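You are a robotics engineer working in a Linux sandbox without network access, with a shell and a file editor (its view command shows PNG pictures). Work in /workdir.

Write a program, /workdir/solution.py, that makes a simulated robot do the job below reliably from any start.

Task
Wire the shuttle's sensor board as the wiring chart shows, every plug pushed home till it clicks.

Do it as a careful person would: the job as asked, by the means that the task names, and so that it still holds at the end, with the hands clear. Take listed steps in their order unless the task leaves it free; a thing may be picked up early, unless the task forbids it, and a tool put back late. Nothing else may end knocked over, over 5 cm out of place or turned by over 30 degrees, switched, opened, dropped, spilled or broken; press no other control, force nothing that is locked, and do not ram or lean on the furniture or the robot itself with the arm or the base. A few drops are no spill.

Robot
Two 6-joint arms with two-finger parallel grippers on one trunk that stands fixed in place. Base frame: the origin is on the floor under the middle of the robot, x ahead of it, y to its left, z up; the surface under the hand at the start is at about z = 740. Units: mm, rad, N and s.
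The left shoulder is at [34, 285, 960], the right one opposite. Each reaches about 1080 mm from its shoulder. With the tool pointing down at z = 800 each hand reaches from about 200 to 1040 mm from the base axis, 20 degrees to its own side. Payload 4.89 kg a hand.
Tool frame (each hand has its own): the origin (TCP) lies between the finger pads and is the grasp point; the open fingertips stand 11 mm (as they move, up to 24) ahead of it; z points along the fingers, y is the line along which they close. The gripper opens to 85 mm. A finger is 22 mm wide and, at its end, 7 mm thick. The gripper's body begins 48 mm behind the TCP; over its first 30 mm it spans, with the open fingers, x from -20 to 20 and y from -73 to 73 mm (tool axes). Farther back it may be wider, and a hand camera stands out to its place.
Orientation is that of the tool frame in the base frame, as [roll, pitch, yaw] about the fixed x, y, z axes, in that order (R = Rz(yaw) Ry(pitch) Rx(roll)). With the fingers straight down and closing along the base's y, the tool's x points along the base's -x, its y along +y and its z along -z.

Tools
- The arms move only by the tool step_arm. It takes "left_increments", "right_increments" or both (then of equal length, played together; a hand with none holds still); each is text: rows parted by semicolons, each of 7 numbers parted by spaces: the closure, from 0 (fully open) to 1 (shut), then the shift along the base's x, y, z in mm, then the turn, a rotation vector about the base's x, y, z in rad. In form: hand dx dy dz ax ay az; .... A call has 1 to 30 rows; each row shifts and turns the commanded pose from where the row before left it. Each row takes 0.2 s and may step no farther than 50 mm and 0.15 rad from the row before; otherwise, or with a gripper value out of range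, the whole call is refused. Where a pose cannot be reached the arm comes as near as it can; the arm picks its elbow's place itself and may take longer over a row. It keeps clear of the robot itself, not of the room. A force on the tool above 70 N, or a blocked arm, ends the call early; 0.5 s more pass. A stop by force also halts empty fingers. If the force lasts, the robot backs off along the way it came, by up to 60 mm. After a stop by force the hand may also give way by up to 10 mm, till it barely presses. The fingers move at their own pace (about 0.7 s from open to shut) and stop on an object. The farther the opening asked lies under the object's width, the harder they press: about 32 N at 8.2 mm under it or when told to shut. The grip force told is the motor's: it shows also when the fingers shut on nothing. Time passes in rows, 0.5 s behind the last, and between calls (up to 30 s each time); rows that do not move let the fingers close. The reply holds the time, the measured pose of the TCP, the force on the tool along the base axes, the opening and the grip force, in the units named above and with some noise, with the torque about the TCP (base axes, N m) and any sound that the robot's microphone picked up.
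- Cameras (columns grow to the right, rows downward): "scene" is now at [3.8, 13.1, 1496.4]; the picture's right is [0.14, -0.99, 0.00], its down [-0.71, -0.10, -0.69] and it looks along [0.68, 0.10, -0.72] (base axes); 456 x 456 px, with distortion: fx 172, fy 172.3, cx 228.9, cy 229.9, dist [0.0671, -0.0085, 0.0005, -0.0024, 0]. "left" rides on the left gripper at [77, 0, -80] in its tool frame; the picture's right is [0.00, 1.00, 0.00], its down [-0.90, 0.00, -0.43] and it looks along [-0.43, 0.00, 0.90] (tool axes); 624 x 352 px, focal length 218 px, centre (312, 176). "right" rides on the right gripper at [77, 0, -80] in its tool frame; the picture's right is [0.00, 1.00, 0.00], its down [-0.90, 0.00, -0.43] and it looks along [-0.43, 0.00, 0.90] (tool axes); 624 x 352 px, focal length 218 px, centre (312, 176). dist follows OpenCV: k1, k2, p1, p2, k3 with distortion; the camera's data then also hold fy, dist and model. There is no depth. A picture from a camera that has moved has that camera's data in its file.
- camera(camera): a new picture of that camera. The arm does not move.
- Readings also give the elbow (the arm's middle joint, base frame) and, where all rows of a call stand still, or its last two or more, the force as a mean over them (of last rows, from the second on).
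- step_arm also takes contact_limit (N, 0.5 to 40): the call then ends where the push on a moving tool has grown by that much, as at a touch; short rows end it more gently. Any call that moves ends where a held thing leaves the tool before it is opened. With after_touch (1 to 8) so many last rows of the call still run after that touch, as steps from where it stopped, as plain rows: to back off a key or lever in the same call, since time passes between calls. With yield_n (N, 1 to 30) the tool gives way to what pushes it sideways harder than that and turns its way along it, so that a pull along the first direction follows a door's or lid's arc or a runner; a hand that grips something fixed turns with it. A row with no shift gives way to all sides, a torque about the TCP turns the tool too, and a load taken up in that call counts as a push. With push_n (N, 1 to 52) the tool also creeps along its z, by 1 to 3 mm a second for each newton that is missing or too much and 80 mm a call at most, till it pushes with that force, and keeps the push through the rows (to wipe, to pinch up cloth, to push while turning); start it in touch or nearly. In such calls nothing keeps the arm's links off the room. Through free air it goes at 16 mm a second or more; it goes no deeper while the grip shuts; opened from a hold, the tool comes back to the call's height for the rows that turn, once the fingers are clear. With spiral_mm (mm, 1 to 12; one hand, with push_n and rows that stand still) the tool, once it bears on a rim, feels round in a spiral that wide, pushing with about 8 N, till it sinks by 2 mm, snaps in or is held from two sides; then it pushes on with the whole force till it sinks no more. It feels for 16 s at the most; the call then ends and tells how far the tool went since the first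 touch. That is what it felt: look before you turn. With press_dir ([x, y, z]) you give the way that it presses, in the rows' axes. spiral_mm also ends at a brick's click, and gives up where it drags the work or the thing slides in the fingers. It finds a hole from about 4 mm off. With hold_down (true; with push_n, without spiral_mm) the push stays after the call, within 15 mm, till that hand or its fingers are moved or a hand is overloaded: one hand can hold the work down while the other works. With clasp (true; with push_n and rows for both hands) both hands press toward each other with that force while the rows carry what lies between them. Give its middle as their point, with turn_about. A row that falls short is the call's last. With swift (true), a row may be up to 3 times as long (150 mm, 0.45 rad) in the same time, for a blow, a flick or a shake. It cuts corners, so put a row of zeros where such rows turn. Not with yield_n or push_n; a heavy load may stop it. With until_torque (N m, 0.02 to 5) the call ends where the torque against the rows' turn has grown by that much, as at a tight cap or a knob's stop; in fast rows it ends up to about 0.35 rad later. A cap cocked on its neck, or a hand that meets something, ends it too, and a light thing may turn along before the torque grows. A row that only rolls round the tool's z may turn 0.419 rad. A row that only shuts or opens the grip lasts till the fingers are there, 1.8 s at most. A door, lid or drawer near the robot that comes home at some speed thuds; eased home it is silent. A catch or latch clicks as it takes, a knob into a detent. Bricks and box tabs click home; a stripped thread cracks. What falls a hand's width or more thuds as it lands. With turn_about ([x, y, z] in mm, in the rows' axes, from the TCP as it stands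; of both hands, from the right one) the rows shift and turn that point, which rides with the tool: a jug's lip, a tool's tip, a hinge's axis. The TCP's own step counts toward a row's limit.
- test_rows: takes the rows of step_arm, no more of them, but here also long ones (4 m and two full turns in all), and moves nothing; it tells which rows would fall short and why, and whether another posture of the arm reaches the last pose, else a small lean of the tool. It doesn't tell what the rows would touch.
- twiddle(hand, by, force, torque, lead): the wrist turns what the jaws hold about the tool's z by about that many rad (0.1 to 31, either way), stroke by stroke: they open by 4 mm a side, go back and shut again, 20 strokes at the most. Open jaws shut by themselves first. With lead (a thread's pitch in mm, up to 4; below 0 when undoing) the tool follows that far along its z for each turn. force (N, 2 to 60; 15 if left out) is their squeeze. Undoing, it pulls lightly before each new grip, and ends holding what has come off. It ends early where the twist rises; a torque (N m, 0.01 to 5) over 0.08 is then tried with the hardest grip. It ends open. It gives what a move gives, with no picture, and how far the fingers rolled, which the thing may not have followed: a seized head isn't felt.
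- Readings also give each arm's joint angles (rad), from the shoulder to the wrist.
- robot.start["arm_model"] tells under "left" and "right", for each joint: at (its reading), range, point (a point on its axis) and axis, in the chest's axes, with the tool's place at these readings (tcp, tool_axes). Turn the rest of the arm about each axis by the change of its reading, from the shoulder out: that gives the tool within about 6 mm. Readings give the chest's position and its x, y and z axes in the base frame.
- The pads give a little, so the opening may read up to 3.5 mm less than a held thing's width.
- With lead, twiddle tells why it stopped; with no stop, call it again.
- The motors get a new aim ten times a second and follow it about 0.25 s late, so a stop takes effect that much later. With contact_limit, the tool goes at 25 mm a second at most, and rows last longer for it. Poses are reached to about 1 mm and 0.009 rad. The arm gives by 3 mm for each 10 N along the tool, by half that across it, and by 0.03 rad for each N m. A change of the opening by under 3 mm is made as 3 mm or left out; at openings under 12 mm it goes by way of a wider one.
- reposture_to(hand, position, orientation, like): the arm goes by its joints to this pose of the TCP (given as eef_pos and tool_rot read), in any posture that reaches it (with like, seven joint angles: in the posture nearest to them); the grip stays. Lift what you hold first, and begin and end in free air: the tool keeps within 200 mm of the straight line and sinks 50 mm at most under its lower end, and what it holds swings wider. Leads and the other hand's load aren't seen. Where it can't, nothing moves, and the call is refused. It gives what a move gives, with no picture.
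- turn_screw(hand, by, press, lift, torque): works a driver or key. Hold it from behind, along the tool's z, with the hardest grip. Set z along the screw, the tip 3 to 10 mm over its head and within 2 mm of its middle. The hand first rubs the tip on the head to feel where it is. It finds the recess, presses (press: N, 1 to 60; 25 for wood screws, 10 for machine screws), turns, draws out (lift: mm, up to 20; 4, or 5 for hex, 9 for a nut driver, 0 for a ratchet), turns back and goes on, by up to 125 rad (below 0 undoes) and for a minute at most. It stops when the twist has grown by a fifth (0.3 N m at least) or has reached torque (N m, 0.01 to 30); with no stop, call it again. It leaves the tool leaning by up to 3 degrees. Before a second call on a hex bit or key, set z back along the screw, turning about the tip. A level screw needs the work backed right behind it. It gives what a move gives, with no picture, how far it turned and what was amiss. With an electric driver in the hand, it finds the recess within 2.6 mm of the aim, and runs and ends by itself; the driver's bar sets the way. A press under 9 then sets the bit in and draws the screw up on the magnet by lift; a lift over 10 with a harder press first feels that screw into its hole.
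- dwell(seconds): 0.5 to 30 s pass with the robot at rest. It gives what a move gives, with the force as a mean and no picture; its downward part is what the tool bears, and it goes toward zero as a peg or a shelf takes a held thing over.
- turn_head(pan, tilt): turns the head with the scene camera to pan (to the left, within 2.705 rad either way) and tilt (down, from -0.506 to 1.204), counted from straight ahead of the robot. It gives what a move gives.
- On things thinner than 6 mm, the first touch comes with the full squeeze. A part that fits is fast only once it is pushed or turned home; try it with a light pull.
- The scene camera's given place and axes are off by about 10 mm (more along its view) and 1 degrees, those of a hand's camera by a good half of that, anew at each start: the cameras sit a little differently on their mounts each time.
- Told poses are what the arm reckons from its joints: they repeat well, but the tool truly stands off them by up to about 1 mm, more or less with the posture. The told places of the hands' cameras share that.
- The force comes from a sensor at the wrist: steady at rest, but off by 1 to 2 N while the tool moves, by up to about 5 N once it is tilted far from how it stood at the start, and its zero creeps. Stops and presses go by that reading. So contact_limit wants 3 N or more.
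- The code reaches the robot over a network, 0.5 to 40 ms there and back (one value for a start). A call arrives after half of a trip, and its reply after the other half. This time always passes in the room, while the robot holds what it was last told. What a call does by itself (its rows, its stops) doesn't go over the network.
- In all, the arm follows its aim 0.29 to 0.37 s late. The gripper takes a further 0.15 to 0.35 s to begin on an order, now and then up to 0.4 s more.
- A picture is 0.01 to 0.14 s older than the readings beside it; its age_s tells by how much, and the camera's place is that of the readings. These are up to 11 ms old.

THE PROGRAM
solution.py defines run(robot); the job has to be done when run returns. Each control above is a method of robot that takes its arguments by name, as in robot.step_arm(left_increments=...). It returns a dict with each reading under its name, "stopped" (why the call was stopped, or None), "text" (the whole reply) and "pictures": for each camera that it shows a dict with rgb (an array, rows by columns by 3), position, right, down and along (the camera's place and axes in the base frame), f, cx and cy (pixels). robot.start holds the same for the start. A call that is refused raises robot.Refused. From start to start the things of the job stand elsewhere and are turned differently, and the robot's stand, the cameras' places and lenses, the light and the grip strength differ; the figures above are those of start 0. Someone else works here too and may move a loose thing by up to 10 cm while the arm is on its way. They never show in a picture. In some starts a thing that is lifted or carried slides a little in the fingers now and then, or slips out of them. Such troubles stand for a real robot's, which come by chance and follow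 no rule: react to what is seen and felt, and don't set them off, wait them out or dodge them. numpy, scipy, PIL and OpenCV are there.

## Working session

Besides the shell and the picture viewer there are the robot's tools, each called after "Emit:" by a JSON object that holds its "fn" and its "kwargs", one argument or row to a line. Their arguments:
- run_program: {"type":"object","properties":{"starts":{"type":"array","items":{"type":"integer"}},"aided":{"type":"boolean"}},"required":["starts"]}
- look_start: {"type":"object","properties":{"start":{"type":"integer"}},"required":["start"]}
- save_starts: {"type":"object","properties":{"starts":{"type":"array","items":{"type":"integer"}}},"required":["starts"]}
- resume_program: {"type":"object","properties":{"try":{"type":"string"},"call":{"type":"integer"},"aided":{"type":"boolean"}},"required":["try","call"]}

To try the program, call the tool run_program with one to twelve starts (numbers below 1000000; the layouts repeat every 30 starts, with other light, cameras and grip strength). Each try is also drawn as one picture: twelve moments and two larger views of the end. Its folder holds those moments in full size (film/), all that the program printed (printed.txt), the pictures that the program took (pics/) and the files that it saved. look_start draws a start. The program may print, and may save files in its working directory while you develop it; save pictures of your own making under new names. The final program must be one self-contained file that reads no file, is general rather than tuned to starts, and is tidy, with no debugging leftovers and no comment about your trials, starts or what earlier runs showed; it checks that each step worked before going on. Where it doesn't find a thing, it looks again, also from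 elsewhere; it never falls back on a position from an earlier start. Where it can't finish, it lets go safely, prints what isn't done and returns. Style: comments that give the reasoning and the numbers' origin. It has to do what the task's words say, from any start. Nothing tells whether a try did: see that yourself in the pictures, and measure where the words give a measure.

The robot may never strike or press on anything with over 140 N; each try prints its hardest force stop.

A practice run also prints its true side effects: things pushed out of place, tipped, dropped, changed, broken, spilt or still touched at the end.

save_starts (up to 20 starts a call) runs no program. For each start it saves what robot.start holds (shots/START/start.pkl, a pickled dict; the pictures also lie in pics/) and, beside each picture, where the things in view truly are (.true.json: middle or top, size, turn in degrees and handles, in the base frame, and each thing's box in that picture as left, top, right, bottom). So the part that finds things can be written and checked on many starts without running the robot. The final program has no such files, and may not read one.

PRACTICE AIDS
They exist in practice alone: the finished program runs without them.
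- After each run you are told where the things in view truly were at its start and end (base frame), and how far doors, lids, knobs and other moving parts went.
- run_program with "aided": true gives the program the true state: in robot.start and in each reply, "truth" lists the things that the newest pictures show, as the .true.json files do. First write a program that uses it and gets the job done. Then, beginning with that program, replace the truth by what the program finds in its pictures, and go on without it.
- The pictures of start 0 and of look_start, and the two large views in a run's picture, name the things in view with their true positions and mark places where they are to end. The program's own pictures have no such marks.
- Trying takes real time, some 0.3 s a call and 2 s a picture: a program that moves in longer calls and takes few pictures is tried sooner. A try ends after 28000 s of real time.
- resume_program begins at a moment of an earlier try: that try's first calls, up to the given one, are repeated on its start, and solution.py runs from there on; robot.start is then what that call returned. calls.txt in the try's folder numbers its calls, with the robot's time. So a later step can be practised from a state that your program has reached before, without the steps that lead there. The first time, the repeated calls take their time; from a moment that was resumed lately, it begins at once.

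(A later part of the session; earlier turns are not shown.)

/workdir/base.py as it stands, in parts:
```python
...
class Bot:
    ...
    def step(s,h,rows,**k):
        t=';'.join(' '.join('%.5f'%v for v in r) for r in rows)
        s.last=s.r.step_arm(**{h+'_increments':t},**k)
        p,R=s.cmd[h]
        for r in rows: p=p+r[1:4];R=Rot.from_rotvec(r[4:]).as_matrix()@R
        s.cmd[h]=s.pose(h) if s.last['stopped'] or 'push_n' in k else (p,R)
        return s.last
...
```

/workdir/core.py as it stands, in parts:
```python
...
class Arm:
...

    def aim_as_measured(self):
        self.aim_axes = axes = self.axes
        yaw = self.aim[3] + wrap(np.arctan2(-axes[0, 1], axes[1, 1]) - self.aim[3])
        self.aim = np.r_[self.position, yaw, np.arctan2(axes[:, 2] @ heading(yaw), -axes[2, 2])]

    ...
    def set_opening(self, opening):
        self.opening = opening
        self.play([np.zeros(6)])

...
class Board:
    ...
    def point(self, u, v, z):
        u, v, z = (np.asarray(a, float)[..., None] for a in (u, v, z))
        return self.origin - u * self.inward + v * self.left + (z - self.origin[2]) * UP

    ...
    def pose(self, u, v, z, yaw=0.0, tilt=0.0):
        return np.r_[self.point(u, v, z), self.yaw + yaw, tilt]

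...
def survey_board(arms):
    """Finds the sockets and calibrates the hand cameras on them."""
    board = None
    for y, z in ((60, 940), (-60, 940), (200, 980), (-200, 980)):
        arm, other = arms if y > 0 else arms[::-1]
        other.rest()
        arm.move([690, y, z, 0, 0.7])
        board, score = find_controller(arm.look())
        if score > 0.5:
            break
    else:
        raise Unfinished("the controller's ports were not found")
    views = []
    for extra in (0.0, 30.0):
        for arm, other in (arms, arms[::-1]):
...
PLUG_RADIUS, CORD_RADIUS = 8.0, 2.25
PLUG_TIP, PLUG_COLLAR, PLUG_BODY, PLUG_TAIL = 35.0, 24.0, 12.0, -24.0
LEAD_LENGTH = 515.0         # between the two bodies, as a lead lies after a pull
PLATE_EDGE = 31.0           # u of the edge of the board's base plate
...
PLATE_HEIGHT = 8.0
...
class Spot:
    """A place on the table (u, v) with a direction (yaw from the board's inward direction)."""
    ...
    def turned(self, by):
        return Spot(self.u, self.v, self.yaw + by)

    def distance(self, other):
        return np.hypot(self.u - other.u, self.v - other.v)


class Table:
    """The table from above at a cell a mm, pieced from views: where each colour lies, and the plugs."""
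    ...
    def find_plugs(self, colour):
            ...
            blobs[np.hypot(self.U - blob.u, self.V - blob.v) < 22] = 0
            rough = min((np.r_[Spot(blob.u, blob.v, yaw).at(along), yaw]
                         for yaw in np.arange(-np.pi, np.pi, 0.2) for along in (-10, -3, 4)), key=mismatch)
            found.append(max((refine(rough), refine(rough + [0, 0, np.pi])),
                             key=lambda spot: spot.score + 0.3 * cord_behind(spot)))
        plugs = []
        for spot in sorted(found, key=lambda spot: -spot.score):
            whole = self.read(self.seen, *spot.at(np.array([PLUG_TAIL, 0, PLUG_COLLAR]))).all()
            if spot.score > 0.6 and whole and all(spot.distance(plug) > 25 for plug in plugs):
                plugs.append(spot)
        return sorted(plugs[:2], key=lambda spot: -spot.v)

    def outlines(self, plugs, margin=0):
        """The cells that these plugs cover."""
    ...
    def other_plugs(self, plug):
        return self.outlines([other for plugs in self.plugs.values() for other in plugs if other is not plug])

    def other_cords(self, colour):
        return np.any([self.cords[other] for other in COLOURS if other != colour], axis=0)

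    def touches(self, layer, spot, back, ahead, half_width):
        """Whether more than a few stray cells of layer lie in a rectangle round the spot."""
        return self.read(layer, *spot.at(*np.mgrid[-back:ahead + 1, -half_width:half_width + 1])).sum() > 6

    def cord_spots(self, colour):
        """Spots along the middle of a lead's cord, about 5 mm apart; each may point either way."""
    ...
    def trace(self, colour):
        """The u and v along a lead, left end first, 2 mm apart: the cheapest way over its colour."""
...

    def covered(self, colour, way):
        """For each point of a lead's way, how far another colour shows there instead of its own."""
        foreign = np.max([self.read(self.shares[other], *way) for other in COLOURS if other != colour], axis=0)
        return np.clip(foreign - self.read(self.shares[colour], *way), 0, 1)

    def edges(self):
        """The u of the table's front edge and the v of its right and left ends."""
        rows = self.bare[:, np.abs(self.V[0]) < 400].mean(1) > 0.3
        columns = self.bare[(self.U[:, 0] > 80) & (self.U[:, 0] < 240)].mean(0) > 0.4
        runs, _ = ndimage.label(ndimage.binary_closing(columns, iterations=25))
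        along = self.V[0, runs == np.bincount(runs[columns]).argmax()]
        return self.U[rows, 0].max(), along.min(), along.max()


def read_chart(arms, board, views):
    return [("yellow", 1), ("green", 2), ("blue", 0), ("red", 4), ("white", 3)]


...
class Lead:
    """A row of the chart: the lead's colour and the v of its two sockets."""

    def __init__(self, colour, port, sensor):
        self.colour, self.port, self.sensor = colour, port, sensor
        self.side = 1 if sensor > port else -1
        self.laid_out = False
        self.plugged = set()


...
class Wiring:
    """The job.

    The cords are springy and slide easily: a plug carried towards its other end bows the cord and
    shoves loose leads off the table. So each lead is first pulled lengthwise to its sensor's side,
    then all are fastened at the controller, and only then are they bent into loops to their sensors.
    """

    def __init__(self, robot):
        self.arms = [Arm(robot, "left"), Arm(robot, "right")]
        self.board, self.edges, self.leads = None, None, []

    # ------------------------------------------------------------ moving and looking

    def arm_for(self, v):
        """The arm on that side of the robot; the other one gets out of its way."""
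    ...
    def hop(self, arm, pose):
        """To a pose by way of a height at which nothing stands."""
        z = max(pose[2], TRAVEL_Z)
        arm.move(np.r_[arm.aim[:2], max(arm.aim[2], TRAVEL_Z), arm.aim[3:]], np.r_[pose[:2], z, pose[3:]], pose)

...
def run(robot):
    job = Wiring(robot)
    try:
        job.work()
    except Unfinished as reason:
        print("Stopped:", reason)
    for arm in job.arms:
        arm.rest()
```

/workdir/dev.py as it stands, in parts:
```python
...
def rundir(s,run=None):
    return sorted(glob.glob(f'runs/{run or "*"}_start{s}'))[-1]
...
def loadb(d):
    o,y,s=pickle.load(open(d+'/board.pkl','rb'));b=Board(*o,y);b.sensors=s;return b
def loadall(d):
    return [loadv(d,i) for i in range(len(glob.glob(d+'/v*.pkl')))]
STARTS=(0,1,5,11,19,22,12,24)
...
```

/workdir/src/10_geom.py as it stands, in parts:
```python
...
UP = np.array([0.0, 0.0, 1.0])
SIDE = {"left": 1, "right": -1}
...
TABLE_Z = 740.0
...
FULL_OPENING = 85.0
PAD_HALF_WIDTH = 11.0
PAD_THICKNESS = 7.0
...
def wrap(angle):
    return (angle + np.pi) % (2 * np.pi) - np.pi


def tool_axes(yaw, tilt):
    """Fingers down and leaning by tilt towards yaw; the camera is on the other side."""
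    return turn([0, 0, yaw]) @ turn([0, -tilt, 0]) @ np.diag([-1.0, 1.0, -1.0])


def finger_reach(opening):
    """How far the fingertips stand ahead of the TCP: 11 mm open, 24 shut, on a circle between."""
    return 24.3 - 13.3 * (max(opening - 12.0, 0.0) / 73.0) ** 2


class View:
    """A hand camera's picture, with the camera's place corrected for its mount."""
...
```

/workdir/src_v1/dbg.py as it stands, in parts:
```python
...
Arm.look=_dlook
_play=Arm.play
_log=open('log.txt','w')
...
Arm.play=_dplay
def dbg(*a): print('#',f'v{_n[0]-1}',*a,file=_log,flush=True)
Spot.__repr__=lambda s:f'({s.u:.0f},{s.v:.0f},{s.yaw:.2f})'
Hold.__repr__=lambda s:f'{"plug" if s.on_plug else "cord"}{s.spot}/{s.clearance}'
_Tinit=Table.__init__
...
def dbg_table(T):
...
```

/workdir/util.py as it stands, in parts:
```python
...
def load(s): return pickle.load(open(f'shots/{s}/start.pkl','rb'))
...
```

View /workdir/view/a.png

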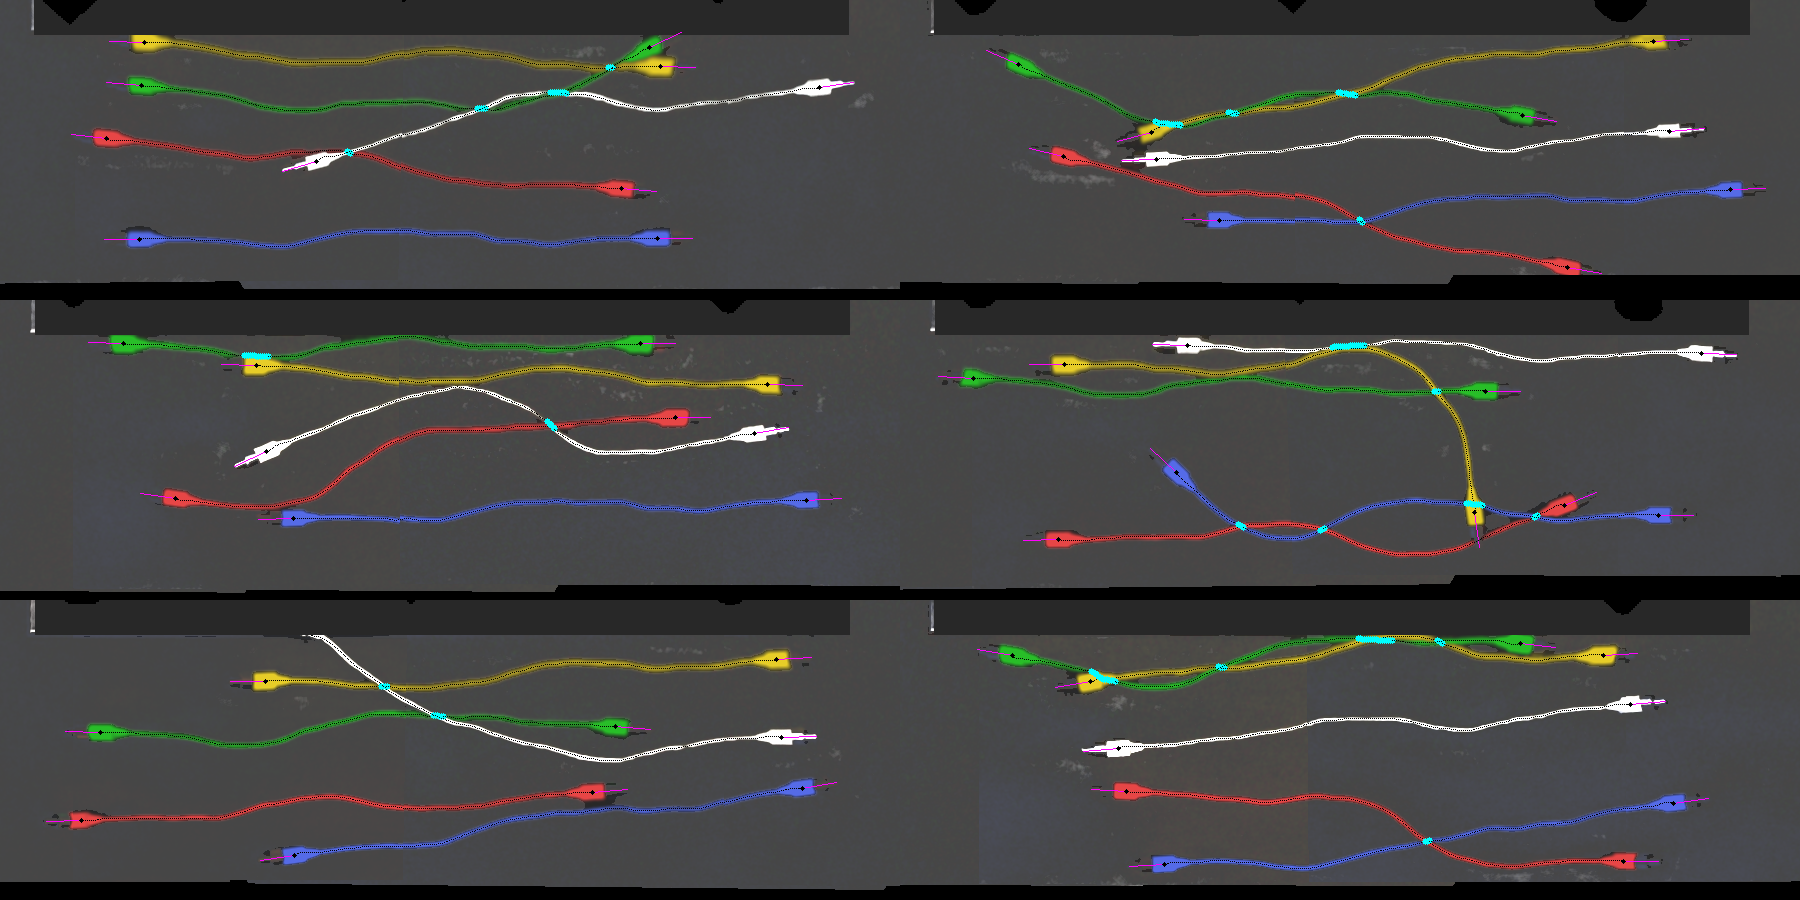

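```bash
cd /workdir && python - <<'E'
s=open('src/10_geom.py').read()
old=s[s.index("def tool_axes"):s.index("def finger_reach")]
s=s.replace(old,'''FINGERS_DOWN = np.diag([-1.0, 1.0, -1.0])


def tool_axes(yaw, tilt, roll):
    """Fingers down, their tips swung by tilt towards yaw (away from the camera) and by roll to its left."""
    return Rotation.from_euler("ZYX", [yaw, -tilt, roll]).as_matrix() @ FINGERS_DOWN


''')
open('src/10_geom.py','w').write(s)
s=open('src/30_board.py').read()
s=s.replace("self.yaw + yaw, tilt]","self.yaw + yaw, tilt, 0.0]").replace("arm.move([690, y, z, 0, 0.7])","arm.move([690, y, z, 0, 0.7, 0])")
open('src/30_board.py','w').write(s)
s=open('src/40_table.py').read()
s=s.replace("spot.score > 0.6 and","spot.score > 0.75 and")
open('src/40_table.py','w').write(s)
s=open('src/dbg.py').read()
old=s[s.index("_play=Arm.play"):s.index("def dbg(")]
s=s.replace(old,'''_play=play
_log=open('log.txt','w')
def play(rows,**k):
    s=_play(rows,**k)
    for self,rr in rows.items():
        r=self.reply
        print(r['time'],self.name,len(rr),{a:b for a,b in k.items() if a!='press_dir'} or '','aim',self.aim.round(2),'at',r[self.name+'_eef_pos'],'F',r[self.name+'_contact_force'],'w',self.width,(s or '')[:110],r.get('heard') or '',file=_log,flush=True)
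    if r.get('heard') and r['heard']!='snap': dbg('HEARD',r['time'],r['heard'])
    return s
''')
s=s.replace("/{s.clearance}","/d{s.depth:.1f}r{s.lean:.2f}")
open('src/dbg.py','w').write(s)
E
cat > src/20_arm.py <<'E'


# ---------------------------------------------------------------- the arms

def play(rows, **options):
    """Plays each arm's rows of shift and turn together; returns why they were stopped, or None."""
    texts = {f"{arm.name}_increments": ";".join(
        " ".join(f"{x:.5f}" for x in (1 - arm.opening / FULL_OPENING, *row)) for row in own)
        for arm, own in rows.items()}
    reply = next(iter(rows)).robot.step_arm(**texts, **options)
    for arm in rows:
        arm.reply = reply
        arm.clicks += (reply.get("heard") or "").count("snap")
    return reply["stopped"]


def move(ways, stride=40.0, **options):
    """Takes each arm through its poses in rows of stride mm; returns why it was stopped, or None.

    The angles change as numbers, so the wrist never takes the way round through its stop.
    """
    steps, last = [], np.array([arm.aim for arm in ways])
    for poses in zip(*ways.values()):
        change = np.array(poses, float) - last
        # Rows turn at a pace that matches their stride, up to 0.12 rad (0.15 is allowed).
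        count = int(np.ceil(max(np.linalg.norm(change[:, :3], axis=1).max() / stride,
                                np.linalg.norm(change[:, 3:], axis=1).max() / min(0.12, stride / 150), 1)))
        steps += [last + change * (i + 1) / count for i in range(count)]
        last = steps[-1]
    for first in range(0, len(steps), 30):
        rows = {arm: [arm.row_to(step[k]) for step in steps[first:first + 30]] for k, arm in enumerate(ways)}
        stopped = play(rows, **options)
        if stopped:
            for arm in ways:
                arm.aim_as_measured()
            return stopped
    return None


class Arm:
    """One arm. Its aim is a pose of six numbers: the TCP's x, y, z, then yaw, tilt and roll."""

    def __init__(self, robot, name):
        self.robot, self.name, self.side = robot, name, SIDE[name]
        self.reply = robot.start
        self.opening = FULL_OPENING
        self.mount = np.zeros(6)
        self.clicks = 0
        self.aim = np.zeros(6)
        self.aim_as_measured()

    def read(self, what):
        return np.array(self.reply[f"{self.name}_{what}"], float)

    @property
    def position(self):
        return self.read("eef_pos")

    @property
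    def axes(self):
        return Rotation.from_euler("xyz", self.read("tool_rot")).as_matrix()

    @property
    def width(self):
        return float(self.read("width"))

    @property
    def force(self):
        return self.read("contact_force")

    def spare_reach(self, pose):
        """By how many mm a pose near the table lies within reach.

        By test_rows the wrist, 240 mm behind the TCP, keeps within 920 mm of a point by the shoulder.
        """
        wrist = pose[:3] - 240 * tool_axes(*pose[3:])[:, 2]
        return 920 - np.hypot(wrist[0] - 60, wrist[1] - self.side * 420)

    def aim_as_measured(self):
        yaw, pitch, roll = Rotation.from_matrix(self.axes @ FINGERS_DOWN).as_euler("ZYX")
        self.aim = np.r_[self.position, self.aim[3] + wrap(yaw - self.aim[3]), -pitch, roll]

    def row_to(self, pose):
        """The row from the aim to a pose, which becomes the aim."""
        twist = Rotation.from_matrix(tool_axes(*pose[3:]) @ tool_axes(*self.aim[3:]).T).as_rotvec()
        row, self.aim = np.r_[pose[:3] - self.aim[:3], twist], pose
        return row

    def wait(self, rows=1, **options):
        return play({self: np.zeros((rows, 6))}, **options)

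    def move(self, *poses, **options):
        return move({self: poses}, **options)

    def shift(self, by, **options):
        return self.move(self.aim + np.r_[by, 0, 0, 0], **options)

    def trim(self):
        """Takes out what the arm stands off its aim in free air (a stop leaves up to 2 mm)."""
        for _ in range(2):
            error = self.aim[:3] - self.position
            twist = Rotation.from_matrix(tool_axes(*self.aim[3:]) @ self.axes.T).as_rotvec()
            if np.linalg.norm(error) > 8 or (np.linalg.norm(error) < 0.9 and np.linalg.norm(twist) < 0.012):
                return
            play({self: [np.r_[error, twist]]})

    def set_opening(self, opening):
        self.opening = opening
        self.wait()

    def look(self):
        # The picture may be 0.14 s older than the camera's told place, so let the arm come to rest.
        self.wait()
        return View(self.robot.camera(camera=self.name)["pictures"][self.name], self.width, self.mount)

    def rest(self):
        """Up and out to the side, clear of the other arm and of its camera's view."""
        home = np.array([560.0, self.side * 520.0, 1060.0, 0.0, 0.0, 0.0])
        if np.abs(self.aim - home).max() > 1:
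            self.move(np.r_[self.aim[:2], max(self.aim[2], 900.0), self.aim[3:]], home)
E
sed -i 's/    self.play(\[np.zeros(6)\])/    self.wait()/' src/dbg.py
cat > src/60_job.py <<'E'


# ---------------------------------------------------------------- handling the leads

TRAVEL_Z = 880.0            # the fingertips clear the sensors' tops, 100 mm over the table
GRIP_TILT = 0.2             # keeps the hand's body off the board while a plug goes in
KNUCKLES = (66.0, 20.0, 90.0)   # the hand's half width and half depth, and how far over the tips that is
UPRIGHT_FROM = 72.0         # the u from which the hand needn't lean away from the sensors
SEATED = PLUG_TIP - 12.5    # u of the middle of a plug's body when it is home


class Lead:
    """A row of the chart: the lead's colour and the v of its two sockets."""

    def __init__(self, colour, port, sensor):
        self.colour, self.port, self.sensor = colour, port, sensor
        self.side = 1 if sensor > port else -1
        self.lane = None        # the u at which it is to lie before it is plugged in
        self.laid_out = False
        self.plugged = set()    # the v of the sockets that it is in
        self.failures = []      # holds that came to nothing


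class Hold:
    """A way to take a plug or a cord.

    The fingertips reach depth mm past its axis, and the hand leans away from the board by lean.
    """

    def __init__(self, spot, radius, opening, depth, lean=0.0, tilt=0.0):
        self.spot, self.radius, self.opening = spot, radius, opening
        self.depth, self.lean, self.tilt = depth, lean, tilt
        self.on_plug = radius == PLUG_RADIUS
        self.firm = self.on_plug and depth > 4 and not lean
        self.flip = 0.0         # pi if the hand holds it back to front

    def fits(self, width):
        # The pads give, so the opening may read a little less than the thing's width.
        return 13.5 < width < 17.5 if self.on_plug else 0.8 < width < 6.5

    def pose(self, board, spot=None, lift=0.0, back=0.0):
        """The hand's pose with the held thing lift mm over the table, drawn back along the fingers.

        It leans only where the thing lay; at another spot it is upright.
        """
        lean, spot = (0.0, spot) if spot else (self.lean, self.spot)
        yaw = wrap(spot.yaw + self.flip)
        angles = board.yaw + yaw, self.tilt, -np.sign(yaw) * lean
        axis = board.point(spot.u, spot.v, TABLE_Z + self.radius + lift)
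        return np.r_[axis - (finger_reach(16.0) - self.depth + back) * tool_axes(*angles)[:, 2], angles]


class Wiring:
    """The job.

    The cords are springy, a plug's shoulder hooks any cord that it is dragged across, and a nudged
    lead rolls far, even off the table. So each lead is first lifted by both ends to its sensor's
    side, topmost first. Then all are fastened at the controller, and only then, when none can
    fall, are they bent into loops to their sensors.
    """

    def __init__(self, robot):
        self.arms = [Arm(robot, "left"), Arm(robot, "right")]
        self.board, self.edges, self.leads = None, None, []

    # ------------------------------------------------------------ moving and looking

    def arm_for(self, *poses):
        """The arm that reaches all the poses best; the other one gets out of its way."""
        other, arm = sorted(self.arms, key=lambda arm: min(arm.spare_reach(pose) for pose in poses))
        other.rest()
        return arm

    def hop(self, arm, pose):
        """To a pose by way of a height at which nothing stands."""
        z = max(pose[2], TRAVEL_Z)
        arm.move(np.r_[arm.aim[:2], max(arm.aim[2], TRAVEL_Z), arm.aim[3:]], np.r_[pose[:2], z, pose[3:]], pose)

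    def view_from_above(self, v):
        """From here the camera sees from the sockets to the table's front edge, between the open fingers."""
        pose = self.board.pose(165, v, 970)
        arm = self.arm_for(pose)
        arm.opening = FULL_OPENING
        self.hop(arm, pose)
        return arm.look()

    def overview(self, *vs):
        table = Table(self.board, [self.view_from_above(v) for v in vs], self.edges)
        dbg_table(table)
        return table

    def whole_table(self):
        vs = (-480, -170, 130, 440)
        # Begin on the side whose arm is out already.
        return self.overview(*(vs if self.arms[1].aim[2] < self.arms[0].aim[2] else vs[::-1]))

    # ------------------------------------------------------------ where a lead can be taken

    def lean_needed(self, spot):
        """How far the hand must lean to keep 5 mm off the sensors; None if it cannot get at the spot."""
        front, right, left = self.edges
        if not (spot.u < front - 2 and right + 5 < spot.v < left - 5):
            return None
        if max(spot.v - self.board.sensors[0], self.board.sensors[-1] - spot.v) > 125:
            return 0.0
        width, depth, height = KNUCKLES
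        for lean in (0.0, 0.1, 0.15, 0.2, 0.25, 0.3):
            reach = (abs(np.sin(spot.yaw)) * (width * np.cos(lean) - height * np.sin(lean))
                     + abs(np.cos(spot.yaw)) * depth)
            # A finger must not come down on the base plate, nor the camera face the board.
            if spot.u > max(reach + 4, PLATE_EDGE + (7 if lean > 0.22 else 20)) and (spot.u > 110 or abs(spot.yaw) < 2.3):
                return lean
        return None

    def obstacles(self, table, lead, plug=None):
        """What lies higher than a cord, and the other leads' cords."""
        cords = table.other_cords(lead.colour)
        raised = np.zeros_like(cords)
        for v in (v for other in self.leads for v in other.plugged):
            raised |= np.hypot(table.U, table.V - v) < 125
        # A cord leaves its socket 50 mm up, where the hand is some 15 mm wider than at its tips.
        raised = cv2.dilate((raised & cords).astype(np.uint8), np.ones((31, 31), np.uint8)) > 0
        return table.other_plugs(plug) | raised, cords

    def plug_hold(self, table, lead, plug, margin=2, tilt=0.0):
        """A firm hold if the plug lies flat and free, a shallow one over cords beside it, or None."""
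        lean = self.lean_needed(plug)
        high, cords = self.obstacles(table, lead, plug)
        opening = 22.0 if lean else 24.0
        size = PAD_HALF_WIDTH + margin, PAD_HALF_WIDTH + margin, opening / 2 + PAD_THICKNESS + margin
        if lean is None or table.touches(high, plug, *size) or table.touches(cords, plug, 10, 10, 4):
            return None
        # The fingertips' lowest edge stays a mm over the table, or over the cords.
        floor = 1.0
        if table.touches(cords, plug, *size) or table.touches(cords, plug, 20, 28, 7):
            floor, tilt = 2 * CORD_RADIUS + 0.8, 0.0
        depth = PLUG_RADIUS - floor - PAD_HALF_WIDTH * np.sin(tilt) - (opening / 2 + PAD_THICKNESS) * np.sin(lean)
        return Hold(plug, PLUG_RADIUS, opening, depth, lean, tilt) if depth > 1.5 else None

    def cord_hold(self, table, lead, near, within, margin=2, avoid=()):
        """A hold on the free stretch of cord that is nearest to a spot and points its way, or None."""
        things = np.logical_or(*self.obstacles(table, lead))
        for spot in sorted(table.cord_spots(lead.colour), key=near.distance):
            if np.cos(spot.yaw - near.yaw) < 0:
                spot = spot.turned(np.pi)
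            if (spot.distance(near) < within and self.lean_needed(spot) == 0
                    and all(spot.distance(hold.spot) > 15 for hold in avoid)
                    and not table.touches(things, spot, 12 + margin, 12 + margin, 15 + margin)):
                return Hold(spot, CORD_RADIUS, 16.0, CORD_RADIUS - 0.6)
        return None

    def end_hold(self, table, lead, end, within=130):
        """A hold on an end of a lead: by its plug if that can be had and has not just failed."""
        hold = None
        if end.score and all(end.distance(failed.spot) > 8 for failed in lead.failures):
            hold = self.plug_hold(table, lead, end)
        return hold or self.cord_hold(table, lead, end, within, avoid=lead.failures)

    # ------------------------------------------------------------ single actions

    def take(self, arm, lead, hold, firm=False):
        """Looks at the planned hold from 80 mm over it and grips; the hold as made, or None."""
        arm.opening = hold.opening
        self.hop(arm, hold.pose(self.board, back=80))
        table = Table(self.board, [arm.look()], self.edges)
        if hold.on_plug:
            plugs = [plug for plug in table.plugs[lead.colour] if plug.distance(hold.spot) < 25]
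            found = self.plug_hold(table, lead, plugs[0], 0, hold.tilt) if plugs else None
        else:
            found = self.cord_hold(table, lead, hold.spot, 12, 0)
        dbg('take', lead.colour, hold, '->', found)
        if found and (found.firm or not firm) and abs(wrap(found.spot.yaw - hold.spot.yaw)) < 0.5:
            arm.opening, found.flip = found.opening, hold.flip
            arm.move(found.pose(self.board, back=22))
            arm.trim()
            if not arm.move(found.pose(self.board), stride=4, contact_limit=5):
                arm.set_opening(0.0)
                if found.fits(arm.width):
                    return found
            dbg('GRIP FAILED', arm.width)
            self.let_go({arm: found})
        lead.failures.append(hold)
        return None

    def let_go(self, holds):
        for arm, hold in holds.items():
            arm.opening = hold.opening
        play({arm: np.zeros((1, 6)) for arm in holds})
        move({arm: [arm.aim - np.r_[40 * arm.axes[:, 2], 0, 0, 0]] for arm in holds}, stride=15)

    def carry(self, jobs, lift, stride=10):
        """Takes hold and sets down elsewhere; jobs gives each arm's lead, hold and goal. Whether all arrived."""
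        holds, goals = {}, {}
        for arm, (lead, hold, goals[arm]) in jobs.items():
            # The wrist turns 2.3 rad either way, so a thing that points at the robot is held back to front.
            hold.flip = 0.0 if max(abs(hold.spot.yaw), abs(goals[arm].yaw)) < 2.3 else np.pi
            holds[arm] = self.take(arm, lead, hold)
            if not holds[arm]:
                del holds[arm]
                if holds:
                    self.let_go(holds)
                return False
        stopped = move({arm: [hold.pose(self.board, lift=lift), hold.pose(self.board, goals[arm], lift)]
                        for arm, hold in holds.items()}, stride=stride, contact_limit=8)
        arrived = not stopped and all(hold.fits(arm.width) for arm, hold in holds.items())
        dbg('carried', goals.values(), arrived, stopped, [arm.width for arm in holds])
        move({arm: [np.r_[arm.aim[:2], hold.pose(self.board, goals[arm], 0.7)[2], arm.aim[3:]]]
              for arm, hold in holds.items()}, stride=5, contact_limit=5)
        self.let_go(holds)
        return arrived

    def sweep(self, spot):
        """Pushes what lies at the spot away from the board with the sides of the fingers.

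        Closing along the board, the hand is slim enough to get right in front of the sensors.
        """
        dbg('sweep', spot)
        fingers = Hold(spot, 0.0, 12.0, -PAD_HALF_WIDTH * np.sin(0.25), tilt=0.25)

        def pose(u, height):
            return fingers.pose(self.board, Spot(u, spot.v, 0.0), height)

        # The fingers come down behind the plug, but no nearer than 7 mm to the sockets' faces.
        start, off_plate = max(spot.u - 28, 18.0), PLATE_EDGE + PAD_HALF_WIDTH + 3
        height = PLATE_HEIGHT + 1.5 if start < off_plate else 2.0
        arm = self.arm_for(pose(start, height))
        arm.opening = fingers.opening
        self.hop(arm, pose(start, 26.0))
        arm.trim()
        if not arm.move(pose(start, height), stride=4, contact_limit=5):
            past = max(start, off_plate)
            arm.move(pose(past, height), pose(past + 8, 2.0), pose(max(past + 20, UPRIGHT_FROM), 2.0),
                     stride=3, contact_limit=10)
        arm.shift(40 * UP, stride=15)

    def plug_in(self, lead, hold, v):
        """Takes a plug and pushes it home in the socket at v; whether it clicked."""
        rise = self.board.origin[2] - TABLE_Z - PLUG_RADIUS

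        def before(u, lift=0.0):
            return hold.pose(self.board, Spot(u, v, 0.0), rise + lift)

        arm = self.arm_for(hold.pose(self.board), before(SEATED))
        hold = self.take(arm, lead, hold, firm=True)
        if not hold:
            return False
        # It travels 30 mm higher than the sockets, so that it passes over the cords that leave them.
        arm.move(hold.pose(self.board, lift=rise + 30), before(90, 30), before(PLUG_TIP + 20),
                 before(PLUG_TIP + 4), stride=15)
        arm.trim()
        if hold.fits(arm.width):
            arm.look()
            arm.clicks = 0
            # The catch takes some 14 N; the arm's give lets the force grow gently beyond the seat.
            arm.move(before(SEATED - 8), stride=1.5, contact_limit=20)
            dbg('pushed', lead.colour, v, arm.clicks, arm.position - before(SEATED)[:3], arm.force)
            if not arm.clicks:
                arm.move(before(PLUG_TIP + 4), stride=5)
                arm.wait(3, push_n=28, spiral_mm=6, press_dir=self.board.inward.tolist())
                arm.aim_as_measured()
                dbg('SPIRAL', lead.colour, v, arm.clicks, arm.position - before(SEATED)[:3], arm.force)
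            if arm.clicks:
                arm.set_opening(hold.opening + 2)
                arm.shift(50 * UP - 10 * self.board.inward, stride=15)
                lead.plugged.add(v)
                return True
            arm.shift(-30 * self.board.inward, stride=10)
            arm.move(before(150), before(150, 0.7 - rise), stride=5, contact_limit=5)
        dbg('LOST', arm.width)
        self.let_go({arm: hold})
        return False

    # ------------------------------------------------------------ laying the leads out

    def best_lane(self, table, lead):
        """Where a lead's inner and outer plug can lie clear of the others, and how poor that place is."""
        front, right, left = self.edges
        us = np.arange(UPRIGHT_FROM + 14, front - 50, 7)
        u_in, u_out, v_in = (x.ravel() for x in np.meshgrid(us, us, lead.port + lead.side * np.arange(-220, 70, 12)))
        v_out = v_in + lead.side * np.sqrt(LEAD_LENGTH ** 2 - (u_out - u_in) ** 2)
        inner_arm = self.arms[lead.side > 0]
        possible = ((np.abs(u_out - u_in) < 90) & (v_out > right + 70) & (v_out < left - 70)
                    & (inner_arm.spare_reach(self.board.point(u_in, v_in, 0.0)) > 15))
        u_in, u_out, v_in, v_out = (x[possible] for x in (u_in, u_out, v_in, v_out))
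        part = np.linspace(-0.06, 1.06, 57)[:, None]
        line = u_in + part * (u_out - u_in), v_in + part * (v_out - v_in)
        cost = 0.12 * (np.abs(v_in - lead.port - 20 * lead.side) + np.abs(u_in - lead.lane) + np.abs(u_out - lead.lane))
        for other in self.leads:
            if other is not lead and table.cords[other.colour].any():
                taken = table.cords[other.colour] | table.outlines(table.plugs[other.colour])
                room = table.read(ndimage.distance_transform_edt(~taken), *line)
                # Lying on a lead that has yet to be moved would trap it; the fingers want 22 mm at the plugs.
                at_plugs = np.minimum(room[:6].min(0), room[-6:].min(0))
                cost += np.interp(at_plugs, [14, 25, 45], [100, 15, 0])
                cost += (np.interp(room.min(0), [4, 50], [40, 0]) if other.laid_out
                         else np.interp(room.min(0), [4, 12, 25], [100, 20, 0]))
        k = cost.argmin()
        yaw = np.arctan2(v_out[k] - v_in[k], u_in[k] - u_out[k])
        return Spot(u_in[k], v_in[k], yaw + np.pi), Spot(u_out[k], v_out[k], yaw), cost[k]

    def plan_lift(self, table, lead, way):
        """The cost of lifting a lead by both ends to its lane, and the arms' jobs; None if it cannot be held."""
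        ends = table.ends(lead.colour)
        holds = [self.end_hold(table, lead, end) for end in ends]
        if not all(holds):
            return None
        *goals, cost = self.best_lane(table, lead)
        goals = goals[::-lead.side]
        at = [2.0 * np.hypot(way[0] - hold.spot.u, way[1] - hold.spot.v).argmin() for hold in holds]
        # The hands end 10 mm nearer than the cord between them is long, so that they never stretch it.
        spare = LEAD_LENGTH - min(at[1] - at[0] - 10, LEAD_LENGTH)
        overhang = np.array([at[0], 2.0 * way.shape[1] - at[1]]) + 1
        goals = [Spot(*goal.at(-spare * share), goal.yaw) for goal, share in zip(goals, overhang / overhang.sum())]
        cost += sum(20 * (not hold.on_plug) + 10 * (not hold.firm) for hold in holds)
        return cost, {arm: (lead, hold, goal) for arm, hold, goal in zip(self.arms, holds, goals)}

    def pull_apart(self, table, pair):
        """Draws two leads that are wound round each other off to opposite sides; whether it was tried."""
        front, right, left = self.edges
        pair = sorted(pair, key=lambda lead: (-lead.side, -table.ends(lead.colour)[0].v))
        jobs = {}
        for arm, lead, v in zip(self.arms, pair, (left - 70, right + 70)):
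            end = table.ends(lead.colour)[arm.side < 0]
            hold = self.end_hold(table, lead, end)
            if not hold:
                return self.clear_end(table, lead, end)
            lead.laid_out = False
            jobs[arm] = lead, hold, Spot(np.clip(end.u, 100, 200), v - arm.side * hold.spot.distance(end), arm.side * np.pi / 2)
        dbg('pull apart', [lead.colour for lead in pair])
        self.carry(jobs, 30)
        return True

    def lay_out(self):
        """Brings each lead to lie with one plug before its port and the other beyond its sensor."""
        for _ in range(5 * len(self.leads)):
            table = self.whole_table()
            self.edges = self.edges or table.edges()
            ways = {lead: table.trace(lead.colour) for lead in self.leads if table.cords[lead.colour].any()}
            for side in (1, -1):
                # Keeping the leads' order from back to front adds no crossings.
                group = sorted((lead for lead in ways if lead.side == side), key=lambda lead: ways[lead][0].mean())
                for lead, lane in zip(group, np.linspace(35, self.edges[0] - 5, len(group) + 2)[1:]):
                    lead.lane = lane
            for lead in ways:
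                inner = table.ends(lead.colour)[lead.side > 0]
                lead.laid_out &= inner.u > UPRIGHT_FROM and lead.side * (inner.v - lead.port) > -240
            waiting = [lead for lead in ways if not lead.laid_out]
            if not waiting:
                return
            # A lead that passes under another has 2 or more points of its way covered there.
            covers = {lead: {other: table.covered(lead.colour, other.colour, ways[lead])
                             for other in ways if other is not lead} for lead in waiting}
            under = {lead: sum(covers[lead].values()) for lead in waiting}
            dbg('under', {lead.colour: round(float(x), 1) for lead, x in under.items()})
            on_top = [lead for lead in waiting if under[lead] < 1.2]
            plans = {lead: plan for lead in on_top if (plan := self.plan_lift(table, lead, ways[lead]))}
            dbg('plans', {lead.colour: round(float(x[0])) for lead, x in plans.items()})
            if plans:
                lead = min(plans, key=lambda lead: plans[lead][0])
                lead.laid_out = self.carry(plans[lead][1], 85)
            elif on_top:
                lead = on_top[0]
                self.clear_end(table, lead, next(end for end in table.ends(lead.colour)
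                                                 if not self.end_hold(table, lead, end)))
            else:
                lead = min(waiting, key=under.get)
                self.pull_apart(table, (lead, max(covers[lead], key=covers[lead].get)))

    # ------------------------------------------------------------ plugging in

    def free_spot(self, table, lead, end):
        """A clear place near an end of a lead where it could lie instead."""
        front, right, left = self.edges
        room = ndimage.distance_transform_edt(table.seen & ~np.logical_or(*self.obstacles(table, lead, end)))
        allowed = ((table.U > UPRIGHT_FROM + 25) & (table.U < front - 60)
                   & (table.V > right + 60) & (table.V < left - 60))
        merit = np.minimum(room, 45) - 0.15 * np.abs(np.hypot(table.U - end.u, table.V - end.v) - 40)
        cell = np.unravel_index(np.where(allowed, merit, -np.inf).argmax(), room.shape)
        return table.U[cell], table.V[cell]

    def clear_end(self, table, lead, end):
        """Moves an end of a lead that cannot be taken properly where it lies."""
        dbg('clear end', lead.colour, end)
        hold = self.end_hold(table, lead, end)
        if not hold and end.u < UPRIGHT_FROM and all(abs(end.v - v) > 75 for other in self.leads for v in other.plugged):
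            return self.sweep(end)
        hold = hold or self.end_hold(table, lead, end, LEAD_LENGTH)
        if hold:
            u, v = self.free_spot(table, lead, end)
            yaw = np.clip(hold.spot.yaw, -1.6, 1.6) if hold.on_plug else hold.spot.yaw
            goal = Spot(hold.spot.u + u - end.u, hold.spot.v + v - end.v, yaw)
            arm = self.arm_for(hold.pose(self.board), hold.pose(self.board, goal))
            self.carry({arm: (lead, hold, goal)}, 30)
        else:
            lead.failures.clear()

    def loose_end(self, table, lead, v):
        """The plug that is to go to the socket at v, or where its cord is last seen; None if that is out of view."""
        plugs = table.plugs[lead.colour]
        if len(plugs) + len(lead.plugged) >= 2:
            return min(plugs, key=lambda plug: abs(plug.v - v))
        return None

    def shadow(self, lead, end, others):
        """How near the lead's cord will pass to the other plugs once it curves from its port to its lane."""
        angle = np.linspace(0, np.pi / 2, 20)
        u = 45 + (max(end.u, 110) - 25) * np.sin(angle)
        v = lead.port + lead.side * 200 * (1 - np.cos(angle))
        return min((np.hypot(u - other.u, v - other.v).min() for other in others), default=np.inf)

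    def connect_ports(self):
        for _ in range(5 * len(self.leads)):
            waiting = [lead for lead in self.leads if lead.port not in lead.plugged]
            if not waiting:
                return
            table = self.overview(-20)
            ends = {lead: min(table.plugs[lead.colour], key=lambda plug: abs(plug.v - lead.port))
                    for lead in waiting if table.plugs[lead.colour]}
            if not ends:
                return
            holds = {lead: self.plug_hold(table, lead, end, tilt=GRIP_TILT) for lead, end in ends.items()}
            ready = {lead: bool(hold and hold.firm and abs(hold.spot.yaw) < 2.3
                                and all(hold.spot.distance(failed.spot) > 8 for failed in lead.failures))
                     for lead, hold in holds.items()}
            clear = {lead: min(self.shadow(lead, end, [ends[other] for other in ends if other is not lead]), 50)
                     for lead, end in ends.items()}
            dbg('ports', {lead.colour: (holds[lead], round(float(clear[lead]))) for lead in ends})
            lead = max(ends, key=lambda lead: clear[lead] + 25 * ready[lead] - 0.05 * ends[lead].u)
            if ready[lead]:
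                self.plug_in(lead, holds[lead], lead.port)
            else:
                self.clear_end(table, lead, ends[lead])

    def connect_sensors(self):
        for side in (1, -1):
            for _ in range(4 * len(self.leads)):
                waiting = [lead for lead in self.leads if lead.side == side and lead.plugged == {lead.port}]
                if not waiting:
                    break
                table = self.overview(side * 460)
                ends = {lead: table.plugs[lead.colour][0] for lead in waiting if table.plugs[lead.colour]}
                if not ends:
                    break
                holds = {lead: self.plug_hold(table, lead, end, tilt=GRIP_TILT) for lead, end in ends.items()}
                ready = {lead: bool(hold and hold.firm and abs(hold.spot.yaw) < 2.3
                                    and all(hold.spot.distance(failed.spot) > 8 for failed in lead.failures))
                         for lead, hold in holds.items()}
                dbg('sensors', {lead.colour: holds[lead] for lead in ends})
                lead = min(ends, key=lambda lead: abs(lead.sensor))
                if ready[lead]:
                    self.plug_in(lead, holds[lead], lead.sensor)
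                else:
                    self.clear_end(table, lead, ends[lead])

    def work(self):
        self.board, views = survey_board(self.arms)
        self.leads = [Lead(colour, port, self.board.sensors[sensor])
                      for port, (colour, sensor) in zip(self.board.ports, read_chart(self.arms, self.board, views))]
        self.lay_out()
        self.connect_ports()
        self.connect_sensors()
        self.whole_table()
        print({lead.colour: len(lead.plugged) for lead in self.leads})


def run(robot):
    job = Wiring(robot)
    try:
        job.work()
    except Unfinished as reason:
        print("Stopped:", reason)
    for arm in job.arms:
        arm.rest()
E
python - <<'E'
s=open('/workdir/src/40_table.py').read()
old=s[s.index("    def covered("):s.index("    def edges(")]
s=s.replace(old,'''    def covered(self, colour, other, way):
        """On how many points of a lead's way the other colour shows instead of its own."""
        return np.clip(self.read(self.shares[other] * self.cords[other], *way)
                       - self.read(self.shares[colour], *way), 0, 1).sum()

''')
open('/workdir/src/40_table.py','w').write(s)
s=open('/workdir/src/20_arm.py').read()
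old=s[s.index("    def spare_reach"):s.index("    def aim_as_measured")]
s=s.replace(old,'''    def spare_reach(self, points, fingers=-UP):
        """By how many mm points near the table lie within reach, with the fingers in that direction.

        By test_rows the wrist, 240 mm behind the TCP, keeps within 920 mm of a point by the shoulder.
        """
        wrist = points - 240 * fingers
        return 920 - np.hypot(wrist[..., 0] - 60, wrist[..., 1] - self.side * 420)

''')
open('/workdir/src/20_arm.py','w').write(s)
s=open('/workdir/src/60_job.py').read()
s=s.replace("min(arm.spare_reach(pose) for pose in poses))","min(\n            arm.spare_reach(pose[:3], tool_axes(*pose[3:])[:, 2]) for pose in poses))")
open('/workdir/src/60_job.py','w').write(s)
E
./build.sh src/dbg.py; cat > t2.py <<'E'
from dev import *
import core
core.dbg=lambda *a:print(*a)
Spot.__repr__=lambda s:f'({s.u:.0f},{s.v:.0f},{s.yaw:.2f})'
Hold.__repr__=lambda s:f'{"plug" if s.on_plug else "cord"}{s.spot}/d{s.depth:.1f}r{s.lean:.2f}'
class R: start=pickle.load(open('shots/0/start.pkl','rb'))
for s in STARTS:
    d=rundir(s,'009');b=loadb(d);V=loadall(d)[13:]
    M=[v for v in V if abs(v.tcp[2]-950)<5]
    T=Table(b,M,(298,-740,660));J=Wiring(R);J.board=b;J.edges=(298,-740,660)
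    J.leads=[Lead(c,p,b.sensors[k]) for p,(c,k) in zip(b.ports,read_chart(0,0,0))]
    J.whole_table=lambda:T
    def carry(jobs,lift): print(s,[(l.colour,h,g) for l,h,g in jobs.values()]);raise Unfinished
    J.carry=carry
    try: J.lay_out()
    except Unfinished: pass
E
time python t2.py
```

```text
under {'yellow': 0.0, 'green': 0.0, 'blue': 0.0, 'red': 0.0, 'white': 0.0}
plans {'yellow': 77, 'green': 1, 'blue': 57, 'red': 22, 'white': 6}
0 [('green', plug(107,243,1.55)/d7.0r0.00, (107,18,1.58)), ('green', plug(100,-274,-1.53)/d7.0r0.00, (100,-490,-1.56))]
under {'yellow': 0.5, 'green': 2.5, 'blue': 0.0, 'red': 1.8, 'white': 3.0}
plans {'blue': 2}
1 [('blue', plug(239,260,1.57)/d7.0r0.00, (205,533,1.54)), ('blue', plug(238,-258,-1.57)/d7.0r0.00, (219,25,-1.60))]
under {'yellow': 2.5, 'green': 14.6, 'blue': 0.0, 'red': 2.1, 'white': 0.0}
plans {'blue': 5, 'white': 33}
5 [('blue', plug(220,80,1.56)/d7.0r0.00, (205,530,1.49)), ('blue', plug(189,-431,-1.52)/d7.0r0.00, (246,30,-1.65))]
under {'yellow': 0.0, 'green': 5.4, 'blue': 0.0, 'red': 0.0, 'white': 2.3}
plans {'yellow': 65, 'blue': 15, 'red': 17}
11 [('blue', plug(218,106,1.59)/d2.7r0.00, (212,531,1.50)), ('blue', plug(200,-407,-1.53)/d7.0r0.00, (246,28,-1.64))]
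under {'yellow': 0.0, 'green': 2.4, 'blue': 12.0, 'red': 2.2, 'white': 7.3}
plans {}
clear end yellow (64,235,1.56)
sweep (64,235,1.56)Traceback (most recent call last):
  File "/workdir/t2.py", line 15, in <module>
    try: J.lay_out()
         ~~~~~~~~~^^
  File "/workdir/core.py", line 1016, in lay_out
    self.clear_end(table, lead, next(end for end in table.ends(lead.colour)
    ~~~~~~~~~~~~~~^^^^^^^^^^^^^^^^^^^^^^^^^^^^^^^^^^^^^^^^^^^^^^^^^^^^^^^^^
                                     if not self.end_hold(table, lead, end)))
                                     ^^^^^^^^^^^^^^^^^^^^^^^^^^^^^^^^^^^^^^^^
  File "/workdir/core.py", line 1039, in clear_end
    return self.sweep(end)
           ~~~~~~~~~~^^^^^
  File "/workdir/core.py", line 879, in sweep
    arm = self.arm_for(pose(start, height))
  File "/workdir/core.py", line 724, in arm_for
    other.rest()
    ~~~~~~~~~~^^
  File "/workdir/core.py", line 223, in rest
    self.move(np.r_[self.aim[:2], max(self.aim[2], 900.0), self.aim[3:]], home)
    ~~~~~~~~~^^^^^^^^^^^^^^^^^^^^^^^^^^^^^^^^^^^^^^^^^^^^^^^^^^^^^^^^^^^^^^^^^^
  File "/workdir/core.py", line 196, in move
    return move({self: poses}, **options)
  File "/workdir/core.py", line 135, in move
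    stopped = play(rows, **options)
  File "/workdir/core.py", line 113, in play
    reply = next(iter(rows)).robot.step_arm(**texts, **options)
            ^^^^^^^^^^^^^^^^^^^^^^^^^^^^^^^
AttributeError: type object 'R' has no attribute 'step_arm'

real	0m13.203s
user	0m15.621s
sys	0m0.373s
```

```bash
cd /workdir; ls; ls runs | tail -20; cat build.sh; wc -l src/*.py
```

```text
base.py
build.sh
core.py
dev.py
log.txt
maps.py
mont.py
pics
runs
shots
solution.py
src
src_v1
start0
t1.py
t2.py
t3.py
util.py
view
x_collect.py
002_start1
004_start0
005_start0
006_start0
007_start0
008_start1
008_start19
008_start5
009_start0
009_start1
009_start11
009_start12
009_start19
009_start22
009_start24
009_start5
010_start0
010_start1
010_start12
#!/bin/bash
# build.sh [extra files]: joins src/NN_*.py and extras to solution.py
cd /workdir; cat src/[0-9]*.py > core.py; cat core.py "$@" > solution.py
  103 src/10_geom.py
  120 src/20_arm.py
  190 src/30_board.py
  235 src/40_table.py
    4 src/50_chart.py
  474 src/60_job.py
   44 src/dbg.py
 1170 total
```

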